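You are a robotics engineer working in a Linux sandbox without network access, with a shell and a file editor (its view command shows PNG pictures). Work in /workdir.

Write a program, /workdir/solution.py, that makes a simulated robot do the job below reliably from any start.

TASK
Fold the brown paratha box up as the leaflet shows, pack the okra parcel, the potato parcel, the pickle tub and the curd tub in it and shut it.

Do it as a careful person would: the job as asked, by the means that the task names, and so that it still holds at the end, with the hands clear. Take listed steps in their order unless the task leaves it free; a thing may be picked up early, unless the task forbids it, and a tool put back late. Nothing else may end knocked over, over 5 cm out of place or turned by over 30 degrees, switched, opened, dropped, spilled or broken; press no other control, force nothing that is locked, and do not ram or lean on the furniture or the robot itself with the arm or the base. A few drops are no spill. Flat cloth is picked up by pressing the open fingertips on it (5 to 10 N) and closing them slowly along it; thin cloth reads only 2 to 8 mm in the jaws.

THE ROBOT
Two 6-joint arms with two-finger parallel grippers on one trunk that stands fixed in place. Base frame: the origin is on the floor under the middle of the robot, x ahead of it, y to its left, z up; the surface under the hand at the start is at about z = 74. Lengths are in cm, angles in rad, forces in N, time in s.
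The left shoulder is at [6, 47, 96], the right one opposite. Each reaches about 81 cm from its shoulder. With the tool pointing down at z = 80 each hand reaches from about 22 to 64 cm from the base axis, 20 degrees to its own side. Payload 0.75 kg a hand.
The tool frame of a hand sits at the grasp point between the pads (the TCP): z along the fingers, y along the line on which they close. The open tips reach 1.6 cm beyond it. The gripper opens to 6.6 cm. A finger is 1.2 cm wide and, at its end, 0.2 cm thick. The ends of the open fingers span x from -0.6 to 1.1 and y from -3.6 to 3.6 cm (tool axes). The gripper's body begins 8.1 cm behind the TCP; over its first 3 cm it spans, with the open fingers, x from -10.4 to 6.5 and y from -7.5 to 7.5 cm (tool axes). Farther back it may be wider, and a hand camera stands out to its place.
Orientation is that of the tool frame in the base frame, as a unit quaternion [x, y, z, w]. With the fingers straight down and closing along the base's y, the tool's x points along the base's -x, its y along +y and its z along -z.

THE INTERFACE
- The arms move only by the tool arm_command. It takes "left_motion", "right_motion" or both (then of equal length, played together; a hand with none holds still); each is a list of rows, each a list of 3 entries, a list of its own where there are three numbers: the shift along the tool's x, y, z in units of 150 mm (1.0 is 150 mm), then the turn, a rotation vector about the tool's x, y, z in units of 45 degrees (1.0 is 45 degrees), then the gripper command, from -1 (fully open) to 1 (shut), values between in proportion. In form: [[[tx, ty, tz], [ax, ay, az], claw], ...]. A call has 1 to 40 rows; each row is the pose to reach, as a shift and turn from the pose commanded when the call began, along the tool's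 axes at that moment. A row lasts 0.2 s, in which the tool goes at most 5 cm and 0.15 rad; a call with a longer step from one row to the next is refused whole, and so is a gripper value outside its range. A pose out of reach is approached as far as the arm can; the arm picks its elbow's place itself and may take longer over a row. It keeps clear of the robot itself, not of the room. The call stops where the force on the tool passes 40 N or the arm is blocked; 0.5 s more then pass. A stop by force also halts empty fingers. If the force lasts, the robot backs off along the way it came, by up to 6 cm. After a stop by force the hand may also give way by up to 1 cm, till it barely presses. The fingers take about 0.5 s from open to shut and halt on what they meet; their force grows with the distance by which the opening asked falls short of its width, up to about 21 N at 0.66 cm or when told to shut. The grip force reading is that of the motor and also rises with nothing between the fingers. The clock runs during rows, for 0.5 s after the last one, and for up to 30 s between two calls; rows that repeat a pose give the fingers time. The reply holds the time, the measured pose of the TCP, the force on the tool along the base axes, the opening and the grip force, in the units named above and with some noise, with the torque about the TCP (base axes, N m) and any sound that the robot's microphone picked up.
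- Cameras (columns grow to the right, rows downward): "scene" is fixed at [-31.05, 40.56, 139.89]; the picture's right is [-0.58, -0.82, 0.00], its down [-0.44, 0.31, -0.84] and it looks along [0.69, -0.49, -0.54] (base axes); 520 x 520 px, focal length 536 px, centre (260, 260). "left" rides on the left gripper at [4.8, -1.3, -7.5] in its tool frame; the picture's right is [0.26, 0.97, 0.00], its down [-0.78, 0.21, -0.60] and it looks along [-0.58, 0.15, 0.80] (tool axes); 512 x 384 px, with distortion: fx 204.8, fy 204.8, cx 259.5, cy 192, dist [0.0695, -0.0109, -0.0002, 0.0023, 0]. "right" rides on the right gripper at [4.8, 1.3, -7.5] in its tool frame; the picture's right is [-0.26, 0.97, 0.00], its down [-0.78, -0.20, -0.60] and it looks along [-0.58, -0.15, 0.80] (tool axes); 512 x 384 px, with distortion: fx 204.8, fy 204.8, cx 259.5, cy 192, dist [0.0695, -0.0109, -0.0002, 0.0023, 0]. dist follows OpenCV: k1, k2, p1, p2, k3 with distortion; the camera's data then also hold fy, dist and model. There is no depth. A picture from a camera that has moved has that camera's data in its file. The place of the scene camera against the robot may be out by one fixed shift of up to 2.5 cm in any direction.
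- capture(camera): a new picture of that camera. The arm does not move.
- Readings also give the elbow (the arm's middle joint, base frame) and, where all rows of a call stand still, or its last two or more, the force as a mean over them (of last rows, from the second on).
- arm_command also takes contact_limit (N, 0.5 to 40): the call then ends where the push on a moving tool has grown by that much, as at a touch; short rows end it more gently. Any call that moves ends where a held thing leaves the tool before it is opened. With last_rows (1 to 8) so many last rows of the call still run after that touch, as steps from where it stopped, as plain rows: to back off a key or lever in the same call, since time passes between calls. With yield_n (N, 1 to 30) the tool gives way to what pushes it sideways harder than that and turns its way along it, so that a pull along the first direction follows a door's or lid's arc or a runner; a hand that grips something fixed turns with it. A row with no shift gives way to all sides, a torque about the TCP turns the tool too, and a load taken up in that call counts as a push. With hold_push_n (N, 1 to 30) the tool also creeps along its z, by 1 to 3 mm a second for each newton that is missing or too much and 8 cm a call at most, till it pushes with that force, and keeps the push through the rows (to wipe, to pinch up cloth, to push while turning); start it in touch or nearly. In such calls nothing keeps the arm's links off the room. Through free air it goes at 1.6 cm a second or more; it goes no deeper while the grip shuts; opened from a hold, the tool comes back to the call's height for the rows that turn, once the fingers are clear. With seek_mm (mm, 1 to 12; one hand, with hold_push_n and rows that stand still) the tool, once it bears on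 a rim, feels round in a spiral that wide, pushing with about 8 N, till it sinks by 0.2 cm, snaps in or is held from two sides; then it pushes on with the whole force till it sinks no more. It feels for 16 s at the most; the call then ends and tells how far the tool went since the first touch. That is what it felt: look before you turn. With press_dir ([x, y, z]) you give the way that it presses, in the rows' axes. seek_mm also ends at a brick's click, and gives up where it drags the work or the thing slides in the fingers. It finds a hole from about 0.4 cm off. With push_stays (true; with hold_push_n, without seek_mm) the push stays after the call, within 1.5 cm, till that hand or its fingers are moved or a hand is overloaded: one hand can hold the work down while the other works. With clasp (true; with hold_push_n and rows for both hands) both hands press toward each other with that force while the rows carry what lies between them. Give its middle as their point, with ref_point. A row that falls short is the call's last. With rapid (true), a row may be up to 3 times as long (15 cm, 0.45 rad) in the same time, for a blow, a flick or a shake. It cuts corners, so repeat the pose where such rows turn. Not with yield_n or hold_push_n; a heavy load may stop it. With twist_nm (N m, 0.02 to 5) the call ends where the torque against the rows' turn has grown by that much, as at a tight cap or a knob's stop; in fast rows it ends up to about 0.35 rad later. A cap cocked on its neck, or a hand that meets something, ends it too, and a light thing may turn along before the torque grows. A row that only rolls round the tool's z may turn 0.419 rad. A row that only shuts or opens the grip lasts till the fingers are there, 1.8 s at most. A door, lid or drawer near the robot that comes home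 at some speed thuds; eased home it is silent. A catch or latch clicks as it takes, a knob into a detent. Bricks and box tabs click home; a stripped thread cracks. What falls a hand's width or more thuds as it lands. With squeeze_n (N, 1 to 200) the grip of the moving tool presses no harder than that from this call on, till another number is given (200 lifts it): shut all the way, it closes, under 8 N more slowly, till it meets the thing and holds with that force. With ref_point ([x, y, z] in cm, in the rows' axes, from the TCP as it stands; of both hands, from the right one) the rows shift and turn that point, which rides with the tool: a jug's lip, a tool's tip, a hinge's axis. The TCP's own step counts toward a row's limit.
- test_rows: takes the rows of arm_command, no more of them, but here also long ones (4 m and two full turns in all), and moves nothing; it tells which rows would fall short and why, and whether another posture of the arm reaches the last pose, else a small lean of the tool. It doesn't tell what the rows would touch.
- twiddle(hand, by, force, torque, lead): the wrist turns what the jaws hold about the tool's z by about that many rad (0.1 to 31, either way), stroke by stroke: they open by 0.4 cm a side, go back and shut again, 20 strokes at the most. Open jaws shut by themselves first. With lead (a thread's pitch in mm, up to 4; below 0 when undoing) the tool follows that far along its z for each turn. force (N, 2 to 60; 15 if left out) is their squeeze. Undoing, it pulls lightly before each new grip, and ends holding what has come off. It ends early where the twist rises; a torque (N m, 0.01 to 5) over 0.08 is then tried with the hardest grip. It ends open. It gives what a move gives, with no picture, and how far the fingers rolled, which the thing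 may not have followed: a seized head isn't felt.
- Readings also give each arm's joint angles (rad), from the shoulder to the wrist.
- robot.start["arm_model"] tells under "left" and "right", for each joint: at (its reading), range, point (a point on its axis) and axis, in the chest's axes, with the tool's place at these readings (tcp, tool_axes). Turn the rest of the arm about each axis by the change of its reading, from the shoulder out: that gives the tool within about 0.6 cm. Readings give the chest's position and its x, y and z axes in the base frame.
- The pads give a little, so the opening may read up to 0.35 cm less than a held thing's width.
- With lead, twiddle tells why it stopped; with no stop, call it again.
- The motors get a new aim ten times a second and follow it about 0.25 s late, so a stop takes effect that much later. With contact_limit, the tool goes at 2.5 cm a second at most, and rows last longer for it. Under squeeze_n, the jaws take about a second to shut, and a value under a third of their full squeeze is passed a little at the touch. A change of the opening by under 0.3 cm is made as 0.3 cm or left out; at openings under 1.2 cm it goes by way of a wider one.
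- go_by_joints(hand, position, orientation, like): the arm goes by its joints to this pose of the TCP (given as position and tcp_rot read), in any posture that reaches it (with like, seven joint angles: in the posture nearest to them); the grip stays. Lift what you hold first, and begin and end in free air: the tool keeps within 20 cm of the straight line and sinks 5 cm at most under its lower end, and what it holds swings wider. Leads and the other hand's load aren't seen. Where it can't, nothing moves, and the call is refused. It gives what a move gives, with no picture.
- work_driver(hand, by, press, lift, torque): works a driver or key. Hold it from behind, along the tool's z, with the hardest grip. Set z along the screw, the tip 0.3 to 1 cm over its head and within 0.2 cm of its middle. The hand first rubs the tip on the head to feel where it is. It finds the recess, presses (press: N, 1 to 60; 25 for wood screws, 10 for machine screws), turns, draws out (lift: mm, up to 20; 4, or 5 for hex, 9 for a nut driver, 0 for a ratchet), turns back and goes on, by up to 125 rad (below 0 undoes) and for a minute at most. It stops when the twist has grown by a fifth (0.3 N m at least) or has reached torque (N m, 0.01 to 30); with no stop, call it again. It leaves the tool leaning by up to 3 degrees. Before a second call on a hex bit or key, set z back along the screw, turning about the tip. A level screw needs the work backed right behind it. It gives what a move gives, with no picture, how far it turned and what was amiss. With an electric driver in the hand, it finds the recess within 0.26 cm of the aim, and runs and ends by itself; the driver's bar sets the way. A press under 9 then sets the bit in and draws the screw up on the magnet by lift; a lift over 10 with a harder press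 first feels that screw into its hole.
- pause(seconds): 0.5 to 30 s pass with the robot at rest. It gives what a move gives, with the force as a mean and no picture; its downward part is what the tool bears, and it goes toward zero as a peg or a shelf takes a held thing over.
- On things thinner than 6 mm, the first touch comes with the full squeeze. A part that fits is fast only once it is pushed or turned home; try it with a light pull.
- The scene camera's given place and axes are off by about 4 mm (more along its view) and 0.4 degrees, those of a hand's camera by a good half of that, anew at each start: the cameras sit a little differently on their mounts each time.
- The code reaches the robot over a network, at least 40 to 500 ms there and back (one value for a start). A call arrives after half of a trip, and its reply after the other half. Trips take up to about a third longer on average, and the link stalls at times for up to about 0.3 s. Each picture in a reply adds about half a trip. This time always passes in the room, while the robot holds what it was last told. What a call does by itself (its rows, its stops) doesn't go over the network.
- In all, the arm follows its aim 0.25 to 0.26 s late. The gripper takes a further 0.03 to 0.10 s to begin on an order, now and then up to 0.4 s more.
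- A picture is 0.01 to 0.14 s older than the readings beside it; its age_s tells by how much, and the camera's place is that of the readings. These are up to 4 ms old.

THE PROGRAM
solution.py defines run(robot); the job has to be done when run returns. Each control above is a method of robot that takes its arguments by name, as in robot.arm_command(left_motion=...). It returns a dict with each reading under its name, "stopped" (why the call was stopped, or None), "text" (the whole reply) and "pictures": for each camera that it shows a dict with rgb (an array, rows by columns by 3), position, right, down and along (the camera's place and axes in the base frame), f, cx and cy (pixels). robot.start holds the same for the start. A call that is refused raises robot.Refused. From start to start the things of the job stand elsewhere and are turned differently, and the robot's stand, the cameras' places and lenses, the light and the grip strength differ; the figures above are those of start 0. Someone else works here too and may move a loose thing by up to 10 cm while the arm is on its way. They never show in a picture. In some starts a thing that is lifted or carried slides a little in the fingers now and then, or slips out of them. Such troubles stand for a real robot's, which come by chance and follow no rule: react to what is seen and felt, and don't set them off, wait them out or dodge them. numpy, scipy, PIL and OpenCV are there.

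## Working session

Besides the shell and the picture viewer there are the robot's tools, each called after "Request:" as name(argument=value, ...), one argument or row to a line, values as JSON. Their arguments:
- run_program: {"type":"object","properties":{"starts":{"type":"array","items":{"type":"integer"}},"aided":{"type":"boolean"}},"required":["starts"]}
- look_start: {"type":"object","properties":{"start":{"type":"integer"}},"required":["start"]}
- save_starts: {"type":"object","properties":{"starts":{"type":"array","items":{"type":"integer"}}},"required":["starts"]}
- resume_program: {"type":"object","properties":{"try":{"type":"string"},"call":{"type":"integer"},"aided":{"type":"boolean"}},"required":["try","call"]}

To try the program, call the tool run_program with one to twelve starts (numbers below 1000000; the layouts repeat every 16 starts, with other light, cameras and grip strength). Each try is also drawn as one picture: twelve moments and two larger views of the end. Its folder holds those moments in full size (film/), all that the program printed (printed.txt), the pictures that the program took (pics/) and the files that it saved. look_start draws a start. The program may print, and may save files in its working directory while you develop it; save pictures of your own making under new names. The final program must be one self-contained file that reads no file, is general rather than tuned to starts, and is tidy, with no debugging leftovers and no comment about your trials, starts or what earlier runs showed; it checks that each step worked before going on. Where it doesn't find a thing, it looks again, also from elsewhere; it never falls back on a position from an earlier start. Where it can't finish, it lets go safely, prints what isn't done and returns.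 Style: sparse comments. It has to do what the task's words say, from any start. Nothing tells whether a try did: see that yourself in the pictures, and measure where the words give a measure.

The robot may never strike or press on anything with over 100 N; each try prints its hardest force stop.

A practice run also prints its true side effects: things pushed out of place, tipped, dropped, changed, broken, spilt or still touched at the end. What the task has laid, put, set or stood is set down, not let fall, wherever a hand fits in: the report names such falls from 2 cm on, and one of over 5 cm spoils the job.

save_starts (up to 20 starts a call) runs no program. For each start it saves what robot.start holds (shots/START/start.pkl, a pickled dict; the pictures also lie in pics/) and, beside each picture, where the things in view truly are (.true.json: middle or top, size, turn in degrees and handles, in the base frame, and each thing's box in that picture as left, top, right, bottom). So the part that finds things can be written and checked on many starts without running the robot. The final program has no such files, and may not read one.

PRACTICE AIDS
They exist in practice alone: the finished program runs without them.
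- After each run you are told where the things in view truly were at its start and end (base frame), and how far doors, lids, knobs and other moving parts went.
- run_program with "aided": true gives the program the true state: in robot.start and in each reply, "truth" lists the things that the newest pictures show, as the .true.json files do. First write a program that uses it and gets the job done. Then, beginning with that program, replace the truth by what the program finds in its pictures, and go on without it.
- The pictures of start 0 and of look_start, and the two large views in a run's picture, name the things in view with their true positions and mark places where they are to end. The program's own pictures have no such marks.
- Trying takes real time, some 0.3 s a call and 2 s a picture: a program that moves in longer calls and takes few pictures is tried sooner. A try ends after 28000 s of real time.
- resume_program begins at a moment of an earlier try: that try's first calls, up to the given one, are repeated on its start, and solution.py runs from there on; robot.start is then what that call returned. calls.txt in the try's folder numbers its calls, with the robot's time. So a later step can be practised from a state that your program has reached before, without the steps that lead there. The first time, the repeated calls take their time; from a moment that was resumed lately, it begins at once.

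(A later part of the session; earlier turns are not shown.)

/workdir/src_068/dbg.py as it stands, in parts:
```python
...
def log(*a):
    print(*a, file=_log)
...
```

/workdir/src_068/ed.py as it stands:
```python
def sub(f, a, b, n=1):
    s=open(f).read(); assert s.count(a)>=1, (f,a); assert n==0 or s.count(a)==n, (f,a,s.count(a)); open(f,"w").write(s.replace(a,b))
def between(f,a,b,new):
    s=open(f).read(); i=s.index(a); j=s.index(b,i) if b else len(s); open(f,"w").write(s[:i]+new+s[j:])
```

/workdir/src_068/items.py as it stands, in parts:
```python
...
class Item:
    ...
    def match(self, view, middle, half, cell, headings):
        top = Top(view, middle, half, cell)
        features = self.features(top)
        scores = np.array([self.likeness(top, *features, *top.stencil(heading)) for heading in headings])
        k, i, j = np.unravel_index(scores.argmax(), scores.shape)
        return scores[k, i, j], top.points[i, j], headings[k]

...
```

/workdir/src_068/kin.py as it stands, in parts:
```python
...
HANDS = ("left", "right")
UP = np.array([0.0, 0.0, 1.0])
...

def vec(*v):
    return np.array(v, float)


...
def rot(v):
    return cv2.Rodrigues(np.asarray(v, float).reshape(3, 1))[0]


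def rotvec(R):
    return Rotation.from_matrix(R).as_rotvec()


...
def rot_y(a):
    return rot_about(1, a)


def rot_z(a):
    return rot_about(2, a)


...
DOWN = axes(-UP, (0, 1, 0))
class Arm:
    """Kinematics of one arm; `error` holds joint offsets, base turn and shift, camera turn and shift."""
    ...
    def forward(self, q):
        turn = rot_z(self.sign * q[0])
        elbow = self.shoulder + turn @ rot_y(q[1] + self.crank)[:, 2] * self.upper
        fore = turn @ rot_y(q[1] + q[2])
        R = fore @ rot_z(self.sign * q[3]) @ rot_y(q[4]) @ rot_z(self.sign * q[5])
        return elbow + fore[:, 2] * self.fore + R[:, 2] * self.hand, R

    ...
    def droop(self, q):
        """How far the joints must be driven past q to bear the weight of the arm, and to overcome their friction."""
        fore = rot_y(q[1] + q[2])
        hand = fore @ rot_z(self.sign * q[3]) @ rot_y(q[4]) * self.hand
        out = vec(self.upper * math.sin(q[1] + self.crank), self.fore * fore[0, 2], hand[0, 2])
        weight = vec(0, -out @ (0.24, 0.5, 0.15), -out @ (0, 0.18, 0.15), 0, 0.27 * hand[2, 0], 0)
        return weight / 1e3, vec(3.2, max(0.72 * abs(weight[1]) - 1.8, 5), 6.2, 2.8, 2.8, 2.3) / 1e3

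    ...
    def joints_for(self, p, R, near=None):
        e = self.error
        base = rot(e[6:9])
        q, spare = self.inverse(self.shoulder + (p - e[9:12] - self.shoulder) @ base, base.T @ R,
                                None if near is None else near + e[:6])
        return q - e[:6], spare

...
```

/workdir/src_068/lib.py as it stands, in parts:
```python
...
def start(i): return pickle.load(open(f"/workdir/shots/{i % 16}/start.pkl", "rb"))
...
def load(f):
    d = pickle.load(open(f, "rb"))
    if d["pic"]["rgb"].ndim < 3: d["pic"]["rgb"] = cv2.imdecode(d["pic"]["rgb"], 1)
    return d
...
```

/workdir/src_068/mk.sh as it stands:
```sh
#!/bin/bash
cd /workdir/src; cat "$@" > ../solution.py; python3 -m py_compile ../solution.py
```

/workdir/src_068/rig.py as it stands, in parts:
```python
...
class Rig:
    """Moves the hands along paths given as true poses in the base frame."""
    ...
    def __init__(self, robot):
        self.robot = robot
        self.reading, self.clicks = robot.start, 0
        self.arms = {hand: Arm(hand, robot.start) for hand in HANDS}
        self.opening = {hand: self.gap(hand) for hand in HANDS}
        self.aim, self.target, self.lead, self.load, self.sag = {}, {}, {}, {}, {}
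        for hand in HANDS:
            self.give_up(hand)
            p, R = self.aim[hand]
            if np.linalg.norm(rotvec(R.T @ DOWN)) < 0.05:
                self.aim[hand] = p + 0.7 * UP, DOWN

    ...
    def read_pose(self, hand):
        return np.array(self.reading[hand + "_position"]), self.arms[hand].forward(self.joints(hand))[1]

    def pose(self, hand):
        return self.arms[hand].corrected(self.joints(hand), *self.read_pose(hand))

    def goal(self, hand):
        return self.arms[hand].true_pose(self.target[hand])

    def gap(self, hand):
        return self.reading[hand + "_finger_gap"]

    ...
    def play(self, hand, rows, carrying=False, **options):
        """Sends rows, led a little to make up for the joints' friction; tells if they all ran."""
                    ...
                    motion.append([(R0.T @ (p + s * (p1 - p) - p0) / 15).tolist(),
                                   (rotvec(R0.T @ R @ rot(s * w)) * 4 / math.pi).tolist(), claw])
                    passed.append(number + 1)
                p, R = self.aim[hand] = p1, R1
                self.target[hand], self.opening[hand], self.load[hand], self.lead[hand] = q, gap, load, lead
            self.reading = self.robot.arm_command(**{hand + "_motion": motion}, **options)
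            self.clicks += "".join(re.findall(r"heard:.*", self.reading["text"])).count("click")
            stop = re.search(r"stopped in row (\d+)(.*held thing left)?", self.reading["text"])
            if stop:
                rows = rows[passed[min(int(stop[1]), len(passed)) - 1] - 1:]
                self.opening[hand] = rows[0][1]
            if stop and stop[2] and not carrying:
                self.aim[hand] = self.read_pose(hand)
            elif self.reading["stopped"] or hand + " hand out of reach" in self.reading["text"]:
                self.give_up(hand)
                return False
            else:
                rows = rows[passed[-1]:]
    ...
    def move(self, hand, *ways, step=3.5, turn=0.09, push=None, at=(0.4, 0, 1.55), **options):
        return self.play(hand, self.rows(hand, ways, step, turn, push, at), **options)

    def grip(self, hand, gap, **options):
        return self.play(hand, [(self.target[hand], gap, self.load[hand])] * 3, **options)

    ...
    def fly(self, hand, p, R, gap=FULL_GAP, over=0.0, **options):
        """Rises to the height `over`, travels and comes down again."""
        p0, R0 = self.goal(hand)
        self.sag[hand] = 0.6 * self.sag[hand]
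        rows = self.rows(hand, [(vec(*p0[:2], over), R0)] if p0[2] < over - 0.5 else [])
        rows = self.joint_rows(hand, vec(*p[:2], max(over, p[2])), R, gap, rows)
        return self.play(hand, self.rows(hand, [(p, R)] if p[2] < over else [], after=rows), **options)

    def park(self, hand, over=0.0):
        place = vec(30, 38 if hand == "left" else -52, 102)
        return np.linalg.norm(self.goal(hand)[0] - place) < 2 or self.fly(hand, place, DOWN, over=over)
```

```bash
cd /workdir/src; ./lg.py 68 1 400 466 lf,l,bw | cut -c1-150
```

```text
400 l3 -1.9,10.4,13.7 e0.2,-0.2,0.9 F2,-10,-1 g3.01/0  | 31.9,-20.6 -1 
401 l17 -3.0,58.7,28.3 e-0.0,0.1,0.3 F3,-1,1 g6.5/0  | 31.9,-20.6 -1 
402 r6 13.5,-6.0,17.3 e0.4,0.1,0.8 F6,3,-1 g6.5/0  | 31.9,-20.6 -1 
SEE 403 r1 share 0.97 [ 31.89 -20.47] -1 err [-0.01 0.13] 0.0 fw=90/90 ls=90/89 rs=90/89
404 r6 2.0,-7.4,17.6 e0.5,0.2,1.0 F3,2,0 g6.5/0  | 31.9,-20.6 -1 
SEE 405 r2 share 0.94 [ 31.86 -20.47] -1 err [-0.04 0.13] 0.2 fw=90/90 ls=90/89 rs=90/89
PLAN 405 fold the lid flap here (0, 2) slack 1.9 room 3.5
406 r14 2.8,-34.9,16.0 e0.3,0.4,0.5 F3,-0,-1 g6.5/0  | 31.9,-20.6 -1 
SEE 407 r3 share 1.00 [ 31.8 -20.44] -1 err [-0.1 0.16] 0.0
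408 r5 3.2,-34.8,2.7 e0.9,1.0,0.6 F1,-0,3 g6.5/0  | 31.9,-20.6 -1 
409 r1 2.8,-34.9,2.2 e0.5,0.9,0.1 F0,1,0 g6.5/0  | 31.9,-20.6 -1 
410 r1 2.6,-35.5,2.1 e0.3,0.4,-0.0 F-4,2,2 g6.5/0  | 31.9,-20.6 -1 
411 r1 2.5,-35.5,2.1 e0.2,0.3,-0.0 F2,-1,-1 g6.5/0  | 31.9,-20.6 -1 
412 r1 2.5,-35.3,2.1 e0.2,0.5,-0.1 F3,-1,-2 g6.5/0  | 31.9,-20.6 -1 
413 r2 2.5,-35.3,1.8 e0.2,0.5,0.2 F-2,-1,17 g6.5/0  | 31.9,-20.6 -1 
414 r2 2.5,-35.3,1.8 e0.2,0.5,0.2 F-2,-1,25 g6.5/0  | 31.9,-20.6 -1 
415 r1 2.5,-35.3,1.8 e0.2,0.5,0.2 F-1,-1,24 g6.46/0  | 31.9,-20.6 -1 
416 r1 2.5,-35.3,1.8 e0.2,0.5,0.2 F1,-1,19 g6.46/0  | 31.9,-20.6 -1 
417 r3 2.5,-35.7,1.8 e0.2,0.1,0.1 F-2,-4,18 g5.7/1  | 31.9,-20.5 -1 
TAKE 417 lid flap rest 0 inside 1.3 depth -0.08 skew 0 first 0.07 9 0
418 r14 2.9,-24.7,16.3 e0.6,-0.5,0.7 F-3,-2,0 g6.56/0  | 31.9,-20.4 -1 
SEE 419 r1 share 1.00 [ 31.46 -20.3 ] -1 err [-0.44 0.1 ] 0.5 lf=0/-0
420 r8 2.3,-35.4,15.8 e0.1,-0.1,0.3 F3,-1,-1 g6.56/0  | 31.9,-20.4 -1 
SEE 421 r2 share 1.00 [ 31.58 -20.24] -1 err [-0.32 0.16] 0.2 lf=0/-0
PLAN 421 fold the lid flap here (0, 0) slack 1.4 room 3.2
422 r5 0.8,-35.2,2.6 e0.6,0.7,0.4 F1,1,2 g6.56/0  | 31.9,-20.4 -1 
423 r1 0.6,-35.1,2.1 e0.4,0.7,0.0 F0,-0,2 g6.56/0  | 31.9,-20.4 -1 
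424 r1 0.5,-35.3,2.1 e0.3,0.6,-0.0 F-1,1,-1 g6.56/0  | 31.9,-20.4 -1 
425 r1 0.5,-35.3,2.2 e0.3,0.5,0.0 F-1,0,-0 g6.56/0  | 31.9,-20.4 -1 
426 r1 0.5,-35.3,2.1 e0.3,0.6,-0.0 F2,-1,-2 g6.56/0  | 31.9,-20.4 -1 
427 r2 0.5,-35.2,1.8 e0.3,0.6,0.3 F-3,0,18 g6.56/0  | 31.9,-20.4 -1 
428 r2 0.5,-35.2,1.8 e0.3,0.6,0.2 F-4,-1,27 g6.53/0  | 31.9,-20.4 -1 
429 r1 0.5,-35.2,1.8 e0.3,0.6,0.2 F-2,0,26 g6.53/0  | 31.9,-20.4 -1 
430 r1 0.5,-35.2,1.8 e0.3,0.6,0.2 F-1,1,25 g6.53/0  | 31.9,-20.4 -1 
431 r1 0.5,-35.2,1.8 e0.3,0.6,0.2 F-1,-1,23 g6.53/0  | 31.9,-20.4 -1 
432 r3 0.5,-35.6,1.8 e0.3,0.1,0.1 F1,-5,18 g5.7/2  | 31.9,-20.4 -1 
TAKE 432 lid flap rest 0 inside 1.3 depth -0.08 skew 0 first 0.07 6 0
433 r14 0.8,-24.7,16.3 e0.6,-0.5,0.8 F-2,-2,0 g6.53/0  | 31.9,-20.2 -1 
SEE 434 r1 share 1.00 [ 31.37 -20.03] -0 err [-0.53 0.17] 0.6 lf=0/-0
435 r8 0.4,-35.4,15.8 e0.2,-0.1,0.3 F4,-1,-1 g6.53/0  | 31.9,-20.2 -1 
SEE 436 r2 share 1.00 [ 31.52 -20.08] -1 err [-0.38 0.12] 0.4 lf=0/-0
PLAN 436 fold the lid flap here (10, 0) slack 2.0 room 3.2
437 r5 0.3,-35.5,2.5 e0.3,0.4,0.3 F-1,0,2 g6.53/0  | 31.9,-20.2 -1 
438 r1 0.2,-35.4,2.0 e0.2,0.5,-0.1 F-3,1,1 g6.53/0  | 31.9,-20.2 -1 
439 r1 0.2,-35.4,2.0 e0.2,0.5,-0.1 F-2,1,-1 g6.53/0  | 31.9,-20.2 -1 
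440 r1 0.3,-35.4,2.1 e0.3,0.5,-0.1 F2,-0,-3 g6.53/0  | 31.9,-20.2 -1 
441 r1 0.3,-35.4,2.1 e0.2,0.5,-0.1 F3,-1,-2 g6.53/0  | 31.9,-20.2 -1 
442 r2 0.2,-35.4,1.8 e0.2,0.5,0.2 F0,0,13 g6.5/0  | 31.9,-20.2 -1 
443 r2 0.2,-35.4,1.8 e0.2,0.4,0.2 F-0,0,20 g6.5/0  | 31.9,-20.2 -1 
444 r1 0.2,-35.4,1.8 e0.2,0.4,0.2 F1,-2,21 g6.5/0  | 31.9,-20.2 -1 
445 r1 0.2,-35.4,1.8 e0.2,0.4,0.2 F-2,-1,20 g6.5/0  | 31.9,-20.2 -1 
446 r1 0.2,-35.4,1.8 e0.2,0.5,0.1 F0,-1,14 g6.53/0  | 31.9,-20.2 -1 
447 r3 0.2,-35.7,1.7 e0.2,0.1,0.1 F2,-4,16 g5.76/2  | 31.9,-20.1 -1 
TAKE 447 lid flap rest 0 inside 1.3 depth -0.08 skew 10 first 0.14 6 0
448 r14 -0.0,-24.9,16.3 e0.5,-0.5,0.8 F-2,-2,-0 g6.56/0  | 31.8,-20.1 -1 
SEE 449 r1 share 1.00 [ 31.47 -19.91] -0 err [-0.33 0.19] 0.6 lf=0/-0
450 r7 0.3,-35.2,15.8 e0.1,0.0,0.2 F3,-1,-1 g6.56/0  | 31.8,-20.1 -1 
SEE 451 r2 share 1.00 [ 31.56 -19.9 ] -1 err [-0.24 0.2 ] 0.5 lf=1/-0
PLAN 451 fold the lid flap here (0, 2) slack 1.9 room 3.3
452 r5 3.0,-35.1,2.5 e0.6,0.7,0.4 F1,0,2 g6.56/0  | 31.8,-20.1 -1 
453 r1 2.5,-35.0,2.1 e0.1,0.8,-0.0 F-2,1,1 g6.56/0  | 31.8,-20.1 -1 
454 r1 2.7,-35.3,2.2 e0.3,0.5,0.0 F-1,0,-1 g6.56/0  | 31.8,-20.1 -1 
455 r1 2.9,-35.4,2.2 e0.4,0.4,0.0 F2,-1,-2 g6.56/0  | 31.8,-20.1 -1 
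456 r1 2.6,-35.3,2.0 e0.2,0.5,-0.1 F2,-1,-1 g6.56/0  | 31.8,-20.1 -1 
457 r2 2.7,-35.2,1.8 e0.3,0.6,0.2 F-3,0,19 g6.53/0  | 31.8,-20.1 -1 
458 r2 2.7,-35.2,1.8 e0.3,0.6,0.2 F-1,-0,22 g6.53/0  | 31.8,-20.1 -1 
459 r1 2.7,-35.2,1.8 e0.3,0.6,0.2 F-0,-0,22 g6.53/0  | 31.8,-20.1 -1 
460 r1 2.7,-35.2,1.8 e0.3,0.6,0.2 F1,-0,20 g6.53/0  | 31.8,-20.1 -1 
461 r1 2.7,-35.2,1.8 e0.3,0.6,0.2 F-0,-0,20 g6.53/0  | 31.8,-20.1 -1 
462 r1 2.7,-35.1,1.8 e0.3,0.6,0.1 F-0,-1,19 g6.53/0  | 31.8,-20.1 -1 
463 r3 2.7,-35.6,1.8 e0.3,0.2,0.1 F2,-3,16 g5.73/2  | 31.8,-20.0 -1 
464 r2 2.7,-35.5,1.8 e0.3,-0.2,0.2 F2,-7,20 g5.79/4  | 31.8,-20.0 -1 
TAKE 464 lid flap rest 0 inside 1.4 depth -0.08 skew 0 first 0.07 9 0.8
465 r13 2.6,-33.8,2.8 e0.1,0.5,-0.3 F-5,-2,12 g4.54/0  | 31.8,-19.4 -1 
BEND 465 to 20
466 r22 2.9,-25.3,16.3 e0.7,-0.5,0.7 F-3,-2,-0 g6.46/0  | 31.9,-19.2 -1 
```

```bash
cd /workdir/src; grep -E "^(406|408|409|410|411|412|413|417|420|422|423|424|425|426) " ../runs/068_start1/log.txt | cut -c1-130; grep -E "^ *(409|410|411|412)\b" ../runs/068_start1/calls.txt | cut -c1-300; python3 - <<'EOF'
from lib import *
d=load("/workdir/runs/068_start1/p0421.pkl"); a=Arm("right",start(1)); a.error=d["error"]["right"]
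print(a.range.T, a.error, d["pic"]["joints"])
print(a.joints_for(vec(32.4,-56.0,76.1),DOWN))
EOF
```

```text
406 t665.5 r 14 at [ 34.1  -55.56  90.01] err [0.34 0.39 0.46] [ 2.  -2.2 -0.5] F [ 3.4 -0.2 -1.1] gap 6.5 0.0 | [31.9, -20.6, 74.
408 t667.7 r 5 at [ 34.51 -55.5   76.7 ] err [0.92 0.98 0.58] [ 2.  -2.4 -0.3] F [ 0.8 -0.2  2.6] gap 6.5 0.0 | [31.9, -20.6, 74.1
409 t668.6 r 1 at [ 34.06 -55.57  76.19] err [0.48 0.91 0.06] [ 2.1 -1.3 -0.7] F [0.1 0.7 0. ] gap 6.5 0.0 | [31.9, -20.6, 74.1] -
410 t669.5 r 1 at [ 33.87 -56.09  76.11] err [ 0.29  0.39 -0.01] [ 1.8 -0.7 -1.7] F [-3.6  1.6  1.6] gap 6.5 0.2 | [31.9, -20.6, 7
411 t670.3 r 1 at [ 33.81 -56.15  76.1 ] err [ 0.23  0.32 -0.03] [ 1.5 -0.6 -1.3] F [ 2.4 -1.  -1.1] gap 6.5 0.1 | [31.9, -20.6, 7
412 t671.2 r 1 at [ 33.77 -55.97  76.06] err [ 0.18  0.5  -0.06] [ 1.6 -0.5 -1. ] F [ 3.3 -0.8 -1.8] gap 6.5 0.0 | [31.9, -20.6, 7
413 t672.3 r 2 at [ 33.8  -55.94  75.85] err [0.21 0.48 0.25] [ 1.3 -0.8 -1.3] F [-2.5 -0.6 17.2] gap 6.5 0.1 | [31.9, -20.6, 74.1
417 t676.4 r 3 at [ 33.81 -56.21  75.77] err [0.22 0.1  0.15] [ 1.  -1.2 -1.1] F [-2.2 -4.3 18.4] gap 5.7 1.2 | [31.9, -20.5, 74.1
420 t682.6 r 8 at [ 33.62 -55.86  89.82] err [ 0.08 -0.09  0.27] [ 0.9 -1.5 -1.5] F [ 3.  -0.6 -0.7] gap 6.56 0.0 | [31.9, -20.4, 
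422 t684.8 r 5 at [ 32.1  -55.6   76.57] err [0.63 0.64 0.44] [ 1.8 -1.3 -1. ] F [0.6 0.5 1.6] gap 6.56 0.0 | [31.9, -20.4, 74.1] 
423 t685.7 r 1 at [ 31.89 -55.52  76.12] err [ 0.42  0.72 -0.  ] [ 1.8 -1.2 -0.9] F [ 0.3 -0.5  2.1] gap 6.56 0.0 | [31.9, -20.4, 
424 t686.6 r 1 at [ 31.78 -55.67  76.11] err [ 0.31  0.57 -0.01] [ 1.6 -0.9 -1.2] F [-1.4  0.7 -1.1] gap 6.56 0.0 | [31.9, -20.4, 
425 t687.5 r 1 at [ 31.83 -55.73  76.16] err [0.35 0.5  0.03] [ 1.5 -0.8 -1.3] F [-1.2  0.2 -0.5] gap 6.56 0.1 | [31.9, -20.4, 74.
426 t688.4 r 1 at [ 31.75 -55.67  76.12] err [ 0.28  0.57 -0.01] [ 1.4 -0.5 -1.1] F [ 1.5 -0.7 -2. ] gap 6.56 0.1 | [31.9, -20.4, 
409 668.6 s arm_command
410 669.5 s arm_command
411 670.3 s arm_command
412 671.2 s arm_command
[[-3.05 -1.82  0.03 -3.05 -1.83 -3.05]
 [ 3.05  1.22  3.11  3.05  2.2   3.05]] [-0.04  0.02 -0.01  0.12  0.01 -0.09  0.   -0.01 -0.    0.02 -0.32  0.03  0.    0.   -0.    0.   -0.07  0.36] [-0.27 -0.09  2.24 -0.1   0.95 -0.2 ]
(array([-0.28,  0.29,  2.39, -0.13,  0.45, -0.22]), np.float64(32.812705384617104))
```

```bash
cd /workdir/src; cat > r1.py <<'EOF'
import sys,re,glob,numpy as np
num=lambda s:np.array([float(v) for v in re.findall(r"-?\d+\.?\d*(?:e-?\d+)?",s)])
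run=int(sys.argv[1])
for s in sys.argv[2].split(","):
    out=[]
    for l in open("/workdir/runs/%03d_start%s/log.txt"%(run,s)):
        m=re.match(r"(\d+) t([\d.]+) r (\d+) at \[(.*?)\] err \[(.*?)\] \[(.*?)\] F \[(.*?)\] gap (\S+) (\S+) ?([^|]*)",l)
        if l.startswith("CK"): out.append("|CK"+l.split()[1])
        if m and m[10].strip() and "heard" not in m[10]: out.append("<%s %s>"%(m[1],re.sub(r"stopped in row (\d+) \(.*?\): the ","",m[10])[:14]))
        if m and num(m[4])[2]>86 and int(m[3])>4: out.append("%.0f"%np.linalg.norm(num(m[6])))
    print(s," ".join(out)[:int(sys.argv[3])])
EOF
python3 r1.py 68 1,19,9 800
```

```text
1 1 0 0 0 0 1 0 0 0 1 |CK1 0 0 1 0 0 0 1 <100 held thing lef> 1 1 1 1 1 0 0 1 0 0 0 |CK2 <192 held thing lef> 1 0 0 1 1 0 0 |CK3 1 0 1 0 1 1 1 0 1 |CK4 1 1 0 1 0 1 |CK5 0 0 2 2 |CK6 3 3 2 4 2 3 2 3 2 3 2 4 2 3 2 3 2 3 3 3 2 3 2 3 2 3 2 3 1 |CK7 2 1 2 |CK8 2 2 3 5 3 4 3 2 5 3 4 3 1 2 3 5 3 4 3 3 5 3 4 4 |CK9 3 2 3 2 2 1 3 2 |CK10 1 3 2 2 3 3 3 3 4 3 3 3 5 |CK11
19 0 1 0 1 0 0 1 0 0 |CK1 0 <57 force on the t> 1 1 0 1 <88 force on the t> 2 1 <105 held thing lef> <106 held thing lef> <108 held thing lef> 1 1 0 2 0 1 0 2 0 1 1 1 1 0 1 |CK2 1 1 1 1 0 0 0 1 |CK3 0 1 1 0 1 0 1 0 1 |CK4 1 1 1 1 0 1 |CK5 0 0 1 2 |CK6 3 3 3 3 3 3 2 3 2 3 2 2 2 3 2 3 3 2 3 3 2 3 2 3 2 3 2 3 2 3 2 |CK7 3 2 2 2 |CK8 3 2 6 4 4 3 5 3 4 4 3 1 2 2 2 2 6 4 5 4 6 4 4 |CK9 3 1 3 3 3 3 2 2 3 3 2 3 2 |CK10 2 3 5 6 3 |CK11
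9 0 1 0 0 0 0 1 1 0 1 |CK1 0 0 1 0 1 0 1 1 0 1 1 <128 right hand out> 1 2 <158 held thing lef> <160 held thing lef> 2 1 1 1 1 <203 right hand out> <204 right hand out> <205 right hand out> <207 right hand out> <208 right hand out> 1 0 1 0 1 0 1 1 1 0 0 0 |CK2 1 0 0 <306 force on the t> <309 held thing lef> 1 1 0 1 0 |CK3 0 <357 held thing lef> 1 1 1 1 1 1 1 1 1 1 |CK4 0 0 1 0 |CK5 1 1 2 3 |CK6 3 1 1 2 2 <572 held thing lef> 4 2 1 1 0 1 1 1 1 1 1 1 1 1 0 1 1 3 1 2 1 1 1 |CK7 1 1 0 1 |CK8 0 0 0 0 0 |CK9 1 1 1 0 |CK10 0 0 0 1 0 |CK11
```

```bash
cd /workdir/src; awk '$1>=384 && $1<=402 && $3=="r"' ../runs/068_start1/log.txt | cut -d'|' -f1 | sed 's/  */ /g' | cut -c1-160; grep -l "go_by_joints" ../runs/*/calls.txt | head -3
```

```text
388 t638.8 r 3 at [ 34.17 -27.54 85.9 ] err [0.67 0.47 1.16] [ 1.9 -2.1 0.1] F [ 1.1 -0.8 -2.4] gap 3.07 0.1 
389 t641.1 r 8 at [ 39.84 -10.7 83.45] err [0.46 0.43 1.61] [ 1.8 -1. 0.9] F [-4.6 -5.6 0.5] gap 0.0 22.8 
390 t642.1 r 1 at [ 39.74 -10.92 82.08] err [0.36 0.2 0.24] [ 0.8 -0.7 0.4] F [0.2 1.3 1.6] gap 0.0 23.1 
391 t643.1 r 1 at [ 39.56 -11.08 81.8 ] err [ 0.18 0.04 -0.04] [ 0.4 -0.2 0.3] F [-2.1 -2.3 1.1] gap 0.0 23.4 
392 t644.0 r 1 at [ 39.44 -11.16 81.79] err [ 0.06 -0.03 -0.06] [-0.2 0.1 -0.1] F [ 0.7 0.6 -1.1] gap 0.0 23.7 
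393 t645.1 r 2 at [ 39.51 -11.01 80.91] err [0.14 0.11 0.07] [ 0.1 -0.4 -0.3] F [-0.6 0.3 4.1] gap 0.0 23.1 
394 t646.1 r 2 at [ 39.44 -10.99 80.81] err [ 0.07 0.14 -0.03] [ 0.2 0. -0.6] F [-2.1 -2.6 16.1] gap 0.0 23.2 
395 t647.2 r 2 at [ 39.34 -10.98 80.77] err [-0.04 0.14 -0.07] [ 0. 0.3 -0.4] F [-3.4 -2.8 22.6] gap 0.0 23.0 
396 t648.3 r 2 at [ 39.24 -11.02 80.53] err [-0.13 0.1 -0.31] [ 0.2 0.3 -0.3] F [ 2.4 2.2 26.1] gap 0.0 23.0 
397 t649.4 r 2 at [ 39.24 -11.04 80.51] err [-0.14 0.09 -0.33] [ 0.4 0.5 -0.5] F [ 1.3 0.9 33.4] gap 0.0 22.9 heard: click, click 
398 t650.4 r 2 at [ 39.52 -10.96 84.21] err [ 0.15 0.16 -0.13] [ 0.3 -0.2 -0.2] F [ 0.7 1.1 -3.6] gap 0.0 23.6 
402 t659.1 r 6 at [ 45.28 -26.79 91.29] err [0.44 0.08 0.76] [ 1.1 -1.1 -0.9] F [ 6.1 2.5 -1.2] gap 6.5 0.1 
```

```bash
cd /workdir/src; for s in 1 19 9; do c=$(grep "^CK 5" ../runs/068_start$s/log.txt | cut -d' ' -f4); e=$(grep "^CK 6" ../runs/068_start$s/log.txt | cut -d' ' -f4); awk -v c=$c -v e=$e '$1>=c && $1<=e && $3=="r"' ../runs/068_start$s/log.txt | cut -d'|' -f1 | sed 's/  */ /g' | cut -c1-130 | sed -n '6,13p'; echo; done
```

```text
350 t585.9 r 16 at [ 41.88 -19.89 77.13] err [ 0.28 -0.29 0.08] [-0.3 0. 0. ] F [-3.9 -5.3 1.8] gap 0.1 32.7 
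351 t586.8 r 1 at [ 41.89 -19.86 77.03] err [ 0.29 -0.26 -0.02] [-0.1 -0.2 0. ] F [ 2.5 -1.7 2.8] gap 0.1 33.1 
352 t587.7 r 1 at [ 41.59 -19.7 77. ] err [-0.01 -0.1 -0.05] [-0. 0.2 -0.1] F [ 0.4 -1.5 1.3] gap 0.1 32.7 
353 t589.1 r 3 at [ 41.13 -19.16 76.99] err [-0.47 0.44 -0.06] [-0.1 0.3 0.2] F [-1.4 -0.3 0.8] gap 4.99 0.1 
354 t590.2 r 2 at [ 41.09 -19.12 83.95] err [-0.51 0.48 -0.1 ] [0.2 0.2 0.4] F [ 0.3 0.6 -2.7] gap 4.99 0.1 
355 t596.5 r 28 at [ 33.42 -27.5 90.71] err [-0.08 0.22 0.18] [ 0.2 -0.1 0.4] F [ 4.6 3.2 -0.1] gap 6.46 0.1 
357 t598.8 r 5 at [ 33.62 -27.74 76.75] err [0.11 0.26 0.21] [-0. -0.2 -0.1] F [1.1 0.3 2.7] gap 3.07 0.2 
358 t599.7 r 1 at [ 33.48 -28. 76.58] err [-0.03 0.01 0.04] [ 0.1 -0.3 0. ] F [1.2 0.7 1.6] gap 3.07 0.1 

405 t614.9 r 3 at [ 48.33 -39.33 76.9 ] err [ 0.21 0.04 -0.15] [-0.1 -0.3 -0.1] F [ 5.3 1.5 -0.5] gap 0.1 30.7 
406 t617.9 r 12 at [ 41.71 -22.12 77.12] err [ 0.1 -0.35 0.07] [-0.4 -0.2 0.4] F [-2.9 -4.1 0.7] gap 0.1 30.7 
407 t618.7 r 1 at [ 41.72 -22.04 76.95] err [ 0.11 -0.27 -0.1 ] [-0.5 -0.1 0.3] F [-3.2 -5.5 2.7] gap 0.1 31.0 
408 t619.5 r 1 at [ 41.69 -21.83 76.98] err [ 0.08 -0.05 -0.07] [-0.2 -0.2 0.6] F [ 1.3 -0.9 -1.5] gap 0.1 30.6 
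409 t620.9 r 3 at [ 41.31 -21.28 77. ] err [-0.3 0.49 -0.05] [0.2 0.1 0.1] F [-0.7 -0.7 -1.6] gap 5.0 0.1 
410 t621.9 r 2 at [ 41.45 -21.13 83.84] err [-0.15 0.64 -0.21] [ 0.3 -0. -0.2] F [-0.3 -0.3 -3.5] gap 5.0 0.1 
411 t628.2 r 28 at [ 33. -29.11 90.69] err [0.04 0.2 0.16] [ 0.4 -0.2 -0.2] F [4.3 2. 0.1] gap 6.5 0.0 
413 t630.2 r 5 at [ 33.53 -29.23 76.66] err [0.25 0.35 0.12] [0.4 0. 0.3] F [1.3 0.5 2.2] gap 3.04 0.0 

458 t729.5 r 16 at [ 45.27 -22.79 77.16] err [0.12 0.13 0.11] [-0.4 -0.3 0.8] F [-3.8 -2.9 0.8] gap 0.08 32.7 
459 t730.3 r 1 at [ 45.25 -22.81 76.99] err [ 0.09 0.1 -0.06] [-0.1 -0.4 0.3] F [1.4 0.2 1.8] gap 0.08 32.9 
460 t732.0 r 3 at [ 45.26 -22.89 76.95] err [ 0.1 0.02 -0.1 ] [-0.2 -0.3 0.1] F [-0.1 -0.1 1.2] gap 4.91 0.1 
461 t733.0 r 2 at [ 45.24 -22.88 83.78] err [ 0.09 0.03 -0.27] [-0.2 0.1 -0.2] F [-0.1 0.7 -2.4] gap 4.91 0.0 
462 t739.4 r 28 at [ 34.88 -27.76 90.8 ] err [0.12 0.01 0.26] [ 0.3 -0.5 -0.1] F [3.7 2. 0. ] gap 6.53 0.0 
464 t741.4 r 5 at [ 35.09 -28.15 76.86] err [ 0.27 -0.05 0.32] [ 0. -0.3 0.1] F [-0.1 1.3 3. ] gap 2.99 0.0 
465 t742.3 r 1 at [ 34.89 -28.1 76.53] err [ 0.07 0.01 -0.01] [ 0.1 -0.1 -0.6] F [ 0.7 -0.1 2.1] gap 2.99 0.0 
466 t743.4 r 2 at [ 34.49 -28.28 75.43] err [-0.33 -0.18 -0.31] [-0.2 0.4 -0.5] F [ 0.2 -0.6 4.3] gap 3.02 0.7 
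```

```bash
cd /workdir/src; for s in 1 19 9 14 15 16 18 20 21 22 23; do c=$(grep "^CK 5" ../runs/068_start$s/log.txt | cut -d' ' -f4); e=$(grep "^CK 6" ../runs/068_start$s/log.txt | cut -d' ' -f4); echo -n "$s: resets before: $(awk -v c=$c '$1<=c && $1>0' ../runs/068_start$s/log.txt | grep -c 'stopped\|out of reach'); in roll: $(awk -v c=$c -v e=$e '$1>=c && $1<=e' ../runs/068_start$s/log.txt | grep 'stopped\|out of reach' | awk '{printf "%s%s ", $1,$3}') first left: "; awk -v c=$c -v e=$e '$1>=c && $1<=e && $3=="l"' ../runs/068_start$s/log.txt | head -1 | sed 's/.*err//; s/F .*//; s/  */ /g' | tr '\n' ' '; echo -n " lift: ";  awk -v c=$c -v e=$e '$1>=c && $1<=e && ($3=="l" || $3=="r"){if($3=="l")n++; if(n>10 && $3=="r"){print; exit}}' ../runs/068_start$s/log.txt | sed 's/.*err//; s/F .*//; s/  */ /g'; done
```

```text
1: resets before: 2; in roll: 383l  first left:  [-0.34 0.05 0.12] [ 0.1 0.2 -0.6]   lift:  [0.67 0.47 1.16] [ 1.9 -2.1 0.1] 
19: resets before: 5; in roll: 439l 440l  first left:  [-0.07 0.1 0.45] [-0.4 -0.4 -0.8]   lift:  [0.58 0.28 0.95] [ 1.5 -1.8 -0.2] 
9: resets before: 11; in roll: 490l 492l 494l 495l  first left:  [-0.26 -0.1 0.07] [ 0.3 -0.1 -0.7]   lift:  [1.13 0.49 1.28] [ 1.6 -2.5 -0.6] 
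14: resets before: 4; in roll: 479l 481l 483l  first left:  [-0.73 0.07 -0.18] [ 0.1 -0.2 -0.6]   lift:  [0.68 0.05 1.29] [ 1.2 -1.6 -0.2] 
15: resets before: 1; in roll: 447l 463r 464r  first left:  [ 0.12 0.05 -0.07] [ 0.8 -0.1 -0.1]   lift:  [0.91 0.39 1.28] [ 1.3 -2.4 0.6] 
16: resets before: 337; in roll: 834l 838l 839l  first left:  [-0.04 -0.2 -0.28] [ 0.2 -0.3 -0.2]   lift:  [0.87 0.54 1.49] [ 2. -2.8 0.2] 
18: resets before: 5; in roll: 485l 487l 488l  first left:  [-0.47 0.05 -0.1 ] [ 0.1 0.1 -0.3]   lift:  [0.84 0.43 1.37] [ 1.4 -2.6 -0.3] 
20: resets before: 4; in roll: 488l 490l 492l 494l 495l 496l  first left:  [-0.19 0.01 0.22] [ 0.2 -0.1 -0.3]   lift:  [0.87 0.25 1.47] [ 2.2 -2.9 -0.1] 
21: resets before: 5; in roll: 445l 447l 449l 451l 452l  first left:  [-0.25 0.07 -0.03] [ 0.4 -0.1 -0.4]   lift:  [1.17 0.24 1.52] [ 1.4 -2.7 -0.6] 
22: resets before: 2; in roll: 458l 460l 479r  first left:  [-0.21 0.52 0.01] [ 0.6 -0.2 -0.3]   lift:  [1. 0.34 1.28] [ 1.9 -2.4 -0.1] 
23: resets before: 4; in roll: 413l  first left:  [-0.36 0.11 -0.19] [-0.1 -0.3 -0.8]   lift:  [0.74 0.31 1.14] [ 1.3 -2.4 -0.4] 
```

```bash
cd /workdir/src; for s in 9 22 16; do c=$(grep "^CK 7" ../runs/068_start$s/log.txt | cut -d' ' -f4); e=$(grep "^CK 9" ../runs/068_start$s/log.txt | cut -d' ' -f4); awk -v c=$c -v e=$e '$1>=c && $1<=e && ($3=="l" || /stopped/)' ../runs/068_start$s/log.txt | cut -d'|' -f1 | sed 's/  */ /g; s/ at \[[^]]*\]//; s/ t[0-9.]*//' | awk '/stopped/ || $3>1' | cut -c1-110 | head -14; echo; done; grep -n "" ../runs/068_start1/calls.txt | sed -n '383,384p' | cut -c1-300
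```

```text
746 l 15 err [-0.56 -0.81 0.96] [-1.3 0.1 -0.9] F [-3. 7.3 0.5] gap 2.63 0.3 
747 l 2 err [-0.37 -0.75 0.91] [-1.4 -0.1 -0.7] F [ 1.1 -1.1 1.1] gap 2.63 0.1 
750 l 3 err [0.25 0.08 0.01] [-0.2 0.3 0.2] F [0.8 0. 1.9] gap 2.63 0.1 
753 l 2 err [-0.04 0.14 -0.27] [ 0.7 -0.4 -0.3] F [-3. 5.4 8.9] gap 2.55 0.1 
754 l 2 err [ 0.01 0.1 -0.27] [ 1.1 -0.5 -0.2] F [-2.5 3.4 25.9] gap 2.47 0.0 
764 l 5 err [-0.13 -0.03 -0.39] [ 0.5 -0.2 -0.3] F [-0.2 -0.5 -2.6] gap 2.63 0.1 
765 l 15 err [-0.06 0.06 -0.03] [-1.1 -0.2 -0.1] F [ 2.2 -1.4 1. ] gap 6.53 0.1 
770 l 15 err [-0.23 -0.4 0.77] [-0.6 -0.2 -0.6] F [-3.6 8.6 -0.1] gap 2.52 0.0 
771 l 2 err [-0.17 -0.36 0.84] [-0.7 -0.2 -0.3] F [ 0.5 -1.4 2.1] gap 2.52 0.1 
773 l 3 err [ 0.09 -0.05 0.09] [ 0.2 -0.1 -0.3] F [ 0.1 -1.9 2. ] gap 2.52 0.1 
774 l 2 err [ 0.01 0.15 -0.29] [ 0.5 0. -0.3] F [-4.6 10.7 9.8] gap 2.44 0.1 
775 l 2 err [ 0.06 0.21 -0.29] [ 0.6 -0.6 -0.3] F [-1.4 0. 29.9] gap 2.55 0.1 
785 l 5 err [ 0.03 -0.17 -0.48] [-0. 0. -0.2] F [ 0.3 -0.8 -3. ] gap 2.7 0.1 
786 l 16 err [-0.21 -0.12 -0.03] [-1. -0.5 -0.2] F [ 2.9 -1. 1.5] gap 6.5 0.1 

745 l 11 err [-0.11 -0.5 1.55] [-1.5 -0.7 -0.3] F [-2.1 3.9 -0.1] gap 2.63 0.0 
746 l 2 err [ 0.07 -0.86 1.44] [-1.7 -0.9 -0.5] F [ 0.4 -0.2 0.9] gap 2.63 0.0 
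748 l 3 err [0.09 0.13 0.03] [ 0.3 0.2 -0.4] F [-0.2 0.2 1.5] gap 2.63 0.0 
749 l 2 err [ 0.03 0.32 -0.16] [ 0.6 0.1 -0.1] F [-0.6 1.5 7.6] gap 2.6 0.1 
750 l 2 err [ 0.05 0.3 -0.21] [ 0.3 -0.4 -0.2] F [-1. -2.5 28.3] gap 2.54 0.1 
760 l 4 err [-0.03 0.45 -0.29] [ 0.3 -0.1 0.5] F [-0.6 -0.1 -3.3] gap 2.63 0.1 
761 l 11 err [-0.13 0.19 -0.26] [-1. -0.3 -0.2] F [ 3.4 -2. 0.9] gap 6.53 0.0 
780 l 15 err [-0.43 -0.03 0.99] [-0.7 -0.7 -0.5] F [-2.7 9.5 -1.6] gap 2.63 0.1 
781 l 2 err [-0.15 0.08 0.87] [-0.5 -0.6 -0.4] F [ 0.7 -1.4 1.3] gap 2.63 0.1 
784 l 3 err [ 0.08 -0.03 0.14] [-0.2 0.1 0.4] F [-0.4 0.1 1.7] gap 2.63 0.0 
785 l 2 err [ 0.13 0.01 -0.14] [-0.1 -0.2 0.3] F [-0.2 -0.2 5.9] gap 2.57 0.1 
786 l 2 err [ 0.13 0.01 -0.18] [ 0.2 -0.6 0.3] F [-0.5 1.8 23.2] gap 2.57 0.1 
799 l 5 err [-0.06 -0.07 -0.01] [ 0. -0.1 0.5] F [ 2.8 -9.5 -1.1] gap 2.63 0.1 
800 l 16 err [ 0.25 -0.07 0.59] [-1.2 -0.6 0.1] F [ 3. -1.3 2.1] gap 6.53 0.0 

1155 l 12 err [ 0.16 -0.21 0.52] [-1. -0.2 -0.7] F [-2. 5.5 0.3] gap 2.62 0.1 
1156 l 2 err [ 0.4 -0.21 0.56] [-1.1 -0.8 -0.2] F [ 0.2 -1. 2.2] gap 2.62 0.0 
1161 l 3 err [0.02 0. 0.29] [ 0.3 -0.3 -0.3] F [-0.3 1. 1.9] gap 2.62 0.1 
1163 l 2 err [ 0.01 0.01 -0.13] [ 0.1 0.1 -0.4] F [-1.5 2.4 7.2] gap 2.59 0.0 
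1164 l 2 err [-0. -0.03 -0.16] [ 0.2 -0.1 -0.5] F [-0.7 -1. 24.4] gap 2.57 0.0 
1173 l 5 err [ 0.05 -0. -0.27] [-0.3 0.2 -0.5] F [-0.6 0.3 -3. ] gap 2.62 0.2 
1174 l 12 err [ 0.3 0.16 -0.14] [-1.1 -0.4 -0.5] F [ 3.7 -2.5 0.8] gap 6.51 0.1 
1196 l 14 err [-0.29 -0.44 0.54] [-0.7 -0.4 -0.6] F [-2.4 6. 0.2] gap 2.51 0.1 
1197 l 2 err [-0.3 -0.29 0.61] [-0.8 -0.4 -0.5] F [ 0.1 -1.6 2.1] gap 2.51 0.0 
1201 l 3 err [ 0.23 -0.13 0.38] [-0.1 -0.3 0.2] F [0. 0.7 2. ] gap 2.51 0.0 
1203 l 2 err [ 0.04 0.1 -0.17] [ 0.2 -0.2 0.2] F [-2.8 5.3 10.3] gap 2.46 0.1 
1204 l 2 err [ 0.02 0.14 -0.19] [ 0.6 -0.4 -0. ] F [-2.7 5. 28.9] gap 2.59 0.1 
1214 l 5 err [ 0.08 -0.03 -0.47] [ 0.5 0.3 -0. ] F [-0.5 -1.1 -3.5] gap 2.73 0.1 
1215 l 16 err [ 0.89 0.3 -0.17] [-1.3 -0.5 -0.2] F [ 4.4 -1.7 1. ] gap 6.53 0.0 

383:383 632.4 s arm_command
384:384 633.3 s arm_command
```

```bash
cd /workdir/src; python3 - <<'EOF'
from ed import *
sub("rig.py","""        self.reading, self.clicks = robot.start, 0
""","""        self.reading, self.clicks, self.adrift = robot.start, 0, set(HANDS)
""")
sub("rig.py","""            if stop:
                rows = rows""","""            if stop or hand + " hand out of reach" in self.reading["text"]:
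                self.adrift = set(HANDS)
            if stop and self.load[other(hand)].any():
                self.aim[other(hand)] = self.read_pose(other(hand))
            if stop:
                rows = rows""")
sub("rig.py","""        return self.play(hand, self.rows(hand, [(p, R)] if p[2] < over else [], after=rows), **options)
""","""        arrived = self.play(hand, self.rows(hand, [(p, R)] if p[2] < over else [], after=rows), **options)
        if arrived and hand in self.adrift:
            self.pin(hand)
        return arrived

    def pin(self, hand):
        \"\"\"Rows count from the robot's own aim, which a stop shifts; this sets it outright.\"\"\"
        self.sag[hand] = np.zeros(6)
        q = self.target[hand] + self.arms[hand].droop(self.target[hand])[0] + self.lead[hand]
        p, R = self.arms[hand].forward(q)
        try:
            self.reading = self.robot.go_by_joints(hand=hand, position=p.tolist(), orientation=Rotation.from_matrix(R).as_quat().tolist(),
                                                   like=np.insert(q, 2, 0).tolist())
        except self.robot.Refused:
            return
        self.aim[hand] = p, R
        self.adrift.remove(hand)
""")
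sub("kin.py","def vec(*v):",'''def other(hand):
    return HANDS[hand == "left"]


def vec(*v):''')
EOF
grep -n "other" *.py | grep -v "^t[0-9]\|^f[0-9]\|^b[0-9]\|^rig.py" | cut -c1-140
cat > /tmp/probe.py <<'EOF'
def run(robot):
    np.set_printoptions(precision=2, suppress=True, linewidth=200)
    rig = Rig(robot)
    def show(tag, h):
        p, R = rig.pose(h); g, G = rig.goal(h)
        print(tag, h, "t%.1f" % rig.reading["time"], p - g, np.degrees(rotvec(R @ G.T)), rig.adrift, rig.gap(h), rig.reading["stopped"])
    for h, s in (("right", -1), ("left", 1)):
        rig.adrift = set()
        for p, R in ((vec(34, 56 * s, 90), DOWN), (vec(45, 20 * s, 88), rot_z(1.2) @ DOWN @ rot_y(0.3)), (vec(30, 15 * s, 92), rot_z(-2.0 * s) @ DOWN)):
            rig.fly(h, p, R, 3.0); show("fly", h)
            rig.aim[h] = rig.aim[h][0] + (0.3, 0.5, -1.0), rig.aim[h][1] @ rot((0.03, -0.03, 0))
            rig.grip(h, 3.0); show(" spoilt", h)
            rig.adrift = {h}; rig.pin(h); show(" pinned", h)
            print([l for l in rig.reading["text"].split("\n") if not l.startswith(("left_", "right_", "chest", "time"))])
            rig.grip(h, 3.0); show(" null", h)
            rig.move(h, (p - 8 * UP, R)); show(" down", h)
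        rig.park(h)
EOF
./mk.sh kin.py rig.py /tmp/probe.py
```

```text
eyes.py:26:        """Poses from which to look at the blank, as unlike each other as may be, in a short tour."""
eyes.py:86:            for hand, other in (HANDS[::-1], HANDS):
eyes.py:87:                rig.park(other)
kin.py:22:def other(hand):
pack.py:122:        """How far points are from the other things and the walls of the box."""
pack.py:123:        others = [other.apart(points) for other in self.items if other is not item and other.place is not None]
pack.py:124:        return np.minimum.reduce(others + [np.abs(self.in_box(points))])
pack.py:192:            found = [other for other in self.items if (other is item or not self.packed(other)) and self.sight(other, self.overv
see.py:89:        """A copy of the box at another place (x, y, heading) or with other angles."""
see.py:90:        other = copy.copy(self)
see.py:91:        other.state = self.state.copy()
see.py:92:        other.state[[0, 1, 5]] = self.place if place is None else place
see.py:94:            other[name] = angles[name]
see.py:95:        return other
shop.py:227:    def near(one, other):
shop.py:228:        return np.linalg.norm(one[0] - other[0]) < 4 and np.linalg.norm(rotvec(one[1].T @ other[1])) < 0.35
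works.py:10:    """Overbends a flap in strokes: one fingertip holds the card down, the other finger moves the flap."""
works.py:72:        """Sets the fingers astride the flap; tells how far inside the one stands and how deep the other has the edge."""
works.py:150:    """Turns an ear in: one fingertip stands inside the corner, the other sweeps round it."""
works.py:228:        """One finger behind the front wall, the other tip on the inner wall as it points down by this angle."""
```

Request:
run_program(
  starts=[1],
  aided=true,
)

```text
start 1: the program ran to its end; ended at 58 s after 32 calls; force stops 0; side effects: none; picture: runs/069_start1/film.png
truly, at the start (base frame, cm): brown paratha box middle [32.5, -30.1, 74.1], turned -174.0 degrees; okra parcel middle [46.1, 9.1, 75.6], turned 133.0 degrees; brown paratha box inside top [32.5, -30.2, 74.2], turned -174.0 degrees; potato parcel middle [41.4, 14.1, 75.6], turned 135.0 degrees; pickle tub middle [37.4, 0.5, 75.8], turned 134.0 degrees; curd tub middle [32.4, 5.7, 75.8], turned 134.0 degrees; brown paratha box left side middle [44.7, -28.9, 74.1], turned to 0.0 degrees (shut 90.0, open 0.0); brown paratha box front wall middle [31.2, -17.6, 74.1], turned to -0.0 degrees (shut 90.0, open 0.0); brown paratha box left front ear middle [43.3, -16.3, 74.1], turned to -0.0 degrees (shut 90.0, open 0.0); brown paratha box wall top middle [30.9, -14.8, 74.1], turned to -0.0 degrees (shut 90.0, open 0.0); brown paratha box inner wall middle [30.6, -12.0, 74.1], turned to -0.0 degrees (shut 90.0, open 0.0); brown paratha box back wall middle [33.8, -42.6, 74.1], turned to -0.0 degrees (shut 90.0, open 0.0); brown paratha box right side middle [20.4, -31.4, 74.1], turned to 0.0 degrees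 (shut 90.0, open 0.0); brown paratha box left back ear middle [45.9, -41.3, 74.1], turned to 0.0 degrees (shut 90.0, open 0.0); order tray middle [40.3, 8.3, 74.6], turned 134.0 degrees; leaflet middle [65.2, -33.4, 87.3], turned -88.0 degrees
truly, at the end (base frame, cm): brown paratha box middle [32.5, -30.1, 74.1], turned -174.0 degrees; okra parcel middle [46.1, 9.1, 75.6], turned 133.0 degrees; brown paratha box inside top [32.5, -30.2, 74.2], turned -174.0 degrees; potato parcel middle [41.4, 14.1, 75.6], turned 135.0 degrees; pickle tub middle [37.4, 0.5, 75.8], turned 134.0 degrees; curd tub middle [32.4, 5.7, 75.8], turned 134.0 degrees; brown paratha box lid middle [35.1, -54.8, 74.1], turned to 0.0 degrees (shut 90.0, open 0.0); brown paratha box right lid wing middle [23.9, -56.3, 74.1], turned to 0.0 degrees (shut 90.0, open 0.0); brown paratha box back wall middle [33.8, -42.6, 74.1], turned to -0.0 degrees (shut 90.0, open 0.0); brown paratha box right back ear middle [21.7, -43.8, 74.1], turned to 0.0 degrees (shut 90.0, open 0.0); brown paratha box left lid wing middle [46.4, -54.0, 74.1], turned to 0.0 degrees (shut 90.0, open 0.0); brown paratha box lid flap middle [36.3, -66.5, 74.1], turned to 0.0 degrees (shut 90.0, open 0.0); brown paratha box left back ear middle [45.9, -41.3, 74.1], turned to 0.0 degrees (shut 90.0, open 0.0); okra tiffin tier middle [37.3, 62.5, 76.4], turned -90.0 degrees; brown paratha box left side middle [44.7, -28.9, 74.1], turned to 0.0 degrees (shut 90.0, open 0.0); order tray middle [40.3, 8.3, 74.6], turned 134.0 degrees
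truly, parts that move: brown paratha box left side turns from 90 (shut) to 0 (open) degrees: 0 at the start, 0 to 0 on the way, 0 at the end; brown paratha box front wall turns from 90 (shut) to 0 (open) degrees: -0 at the start, -0 to -0 on the way, -0 at the end; brown paratha box left front ear turns from 90 (shut) to 0 (open) degrees: -0 at the start, -0 to -0 on the way, -0 at the end; brown paratha box wall top turns from 90 (shut) to 0 (open) degrees: -0 at the start, -0 to -0 on the way, -0 at the end; brown paratha box inner wall turns from 90 (shut) to 0 (open) degrees: -0 at the start, -0 to -0 on the way, -0 at the end; brown paratha box back wall turns from 90 (shut) to 0 (open) degrees: -0 at the start, -0 to -0 on the way, -0 at the end; brown paratha box right side turns from 90 (shut) to 0 (open) degrees: 0 at the start, 0 to 0 on the way, 0 at the end; brown paratha box left back ear turns from 90 (shut) to 0 (open) degrees: 0 at the start, 0 to 0 on the way, 0 at the end
fly right t2.4 [ 0.06  0.16 -0.09] [ 0.26 -0.3  -0.22] set() 3.01 None
 spoilt right t3.7 [-0.48 -0.28  0.69] [2.02 1.48 0.11] set() 3.01 None
 pinned right t4.7 [-0.1  -0.09  0.07] [ 0.33 -0.08 -0.27] set() 3.01 None
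[]
 null right t5.9 [-0.07 -0.07  0.06] [ 0.14 -0.02 -0.32] set() 3.01 None
 down right t7.2 [-0.11 -0.21 -0.01] [-0.06 -0.2  -0.57] set() 3.01 None
fly right t10.1 [-0.29  0.31  0.  ] [-0.05  0.32  0.56] set() 3.01 None
 spoilt right t11.3 [-0.34 -0.27  1.08] [-1.15  1.85  0.04] set() 3.01 None
 pinned right t12.3 [0.14 0.04 0.31] [0.05 0.32 0.28] set() 3.01 None
[]
 null right t13.6 [0.14 0.05 0.28] [0.12 0.23 0.29] set() 3.01 None
 down right t14.8 [-0.1  -0.11 -0.02] [-0.08  0.13  0.1 ] set() 3.01 None
fly right t17.1 [-0.06 -0.06 -0.08] [-0.16  0.12 -0.  ] set() 3.01 None
 spoilt right t18.4 [-0.5  -0.64  0.64] [-2.61  1.13  0.25] set() 3.01 None
 pinned right t19.4 [-0.15  0.11  0.23] [-0.08 -0.27  0.34] set() 3.01 None
[]
 null right t20.6 [-0.17  0.1   0.19] [-0.02 -0.18  0.3 ] set() 3.01 None
 down right t21.9 [-0.3   0.09  0.1 ] [0.16 0.06 0.53] set() 3.01 None
fly left t29.9 [ 0.16  0.05 -0.06] [-0.34 -0.03 -0.07] set() 3.01 None
 spoilt left t31.1 [-0.46 -0.51  0.6 ] [ 1.16  1.89 -0.17] set() 3.01 None
 pinned left t32.1 [0.01 0.12 0.47] [ 0.64 -0.55 -0.45] set() 3.01 None
[]
 null left t33.4 [0.   0.11 0.44] [ 0.6  -0.44 -0.45] set() 3.01 None
 down left t34.6 [-0.09  0.01  0.14] [ 0.17  0.08 -0.1 ] set() 3.01 None
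fly left t37.8 [-0.29 -0.09 -0.05] [ 0.22 -0.1  -0.59] set() 3.01 None
 spoilt left t39.1 [-0.54 -0.63  1.  ] [-0.8   1.92 -0.94] set() 3.01 None
 pinned left t40.0 [-0.04 -0.34  0.19] [-0.4   0.08 -0.22] set() 3.01 None
[]
 null left t41.3 [-0.02 -0.26  0.12] [-0.12 -0.07 -0.37] set() 3.01 None
 down left t42.6 [-0.14 -0.14  0.  ] [-0.02 -0.05 -0.38] set() 3.01 None
fly left t48.9 [-0.08  0.1  -0.1 ] [0.2  0.15 0.  ] set() 3.01 None
 spoilt left t50.1 [-0.7  -0.2   0.56] [ 1.62 -2.03 -0.39] set() 3.01 None
 pinned left t51.0 [-0.11  0.06  0.54] [ 0.15 -0.55 -0.22] set() 3.01 None
[]
 null left t52.3 [-0.13  0.06  0.53] [ 0.12 -0.5  -0.31] set() 3.01 None
 down left t53.6 [-0.18 -0.05  0.02] [ 0.05 -0.13 -0.45] set() 3.01 None
```

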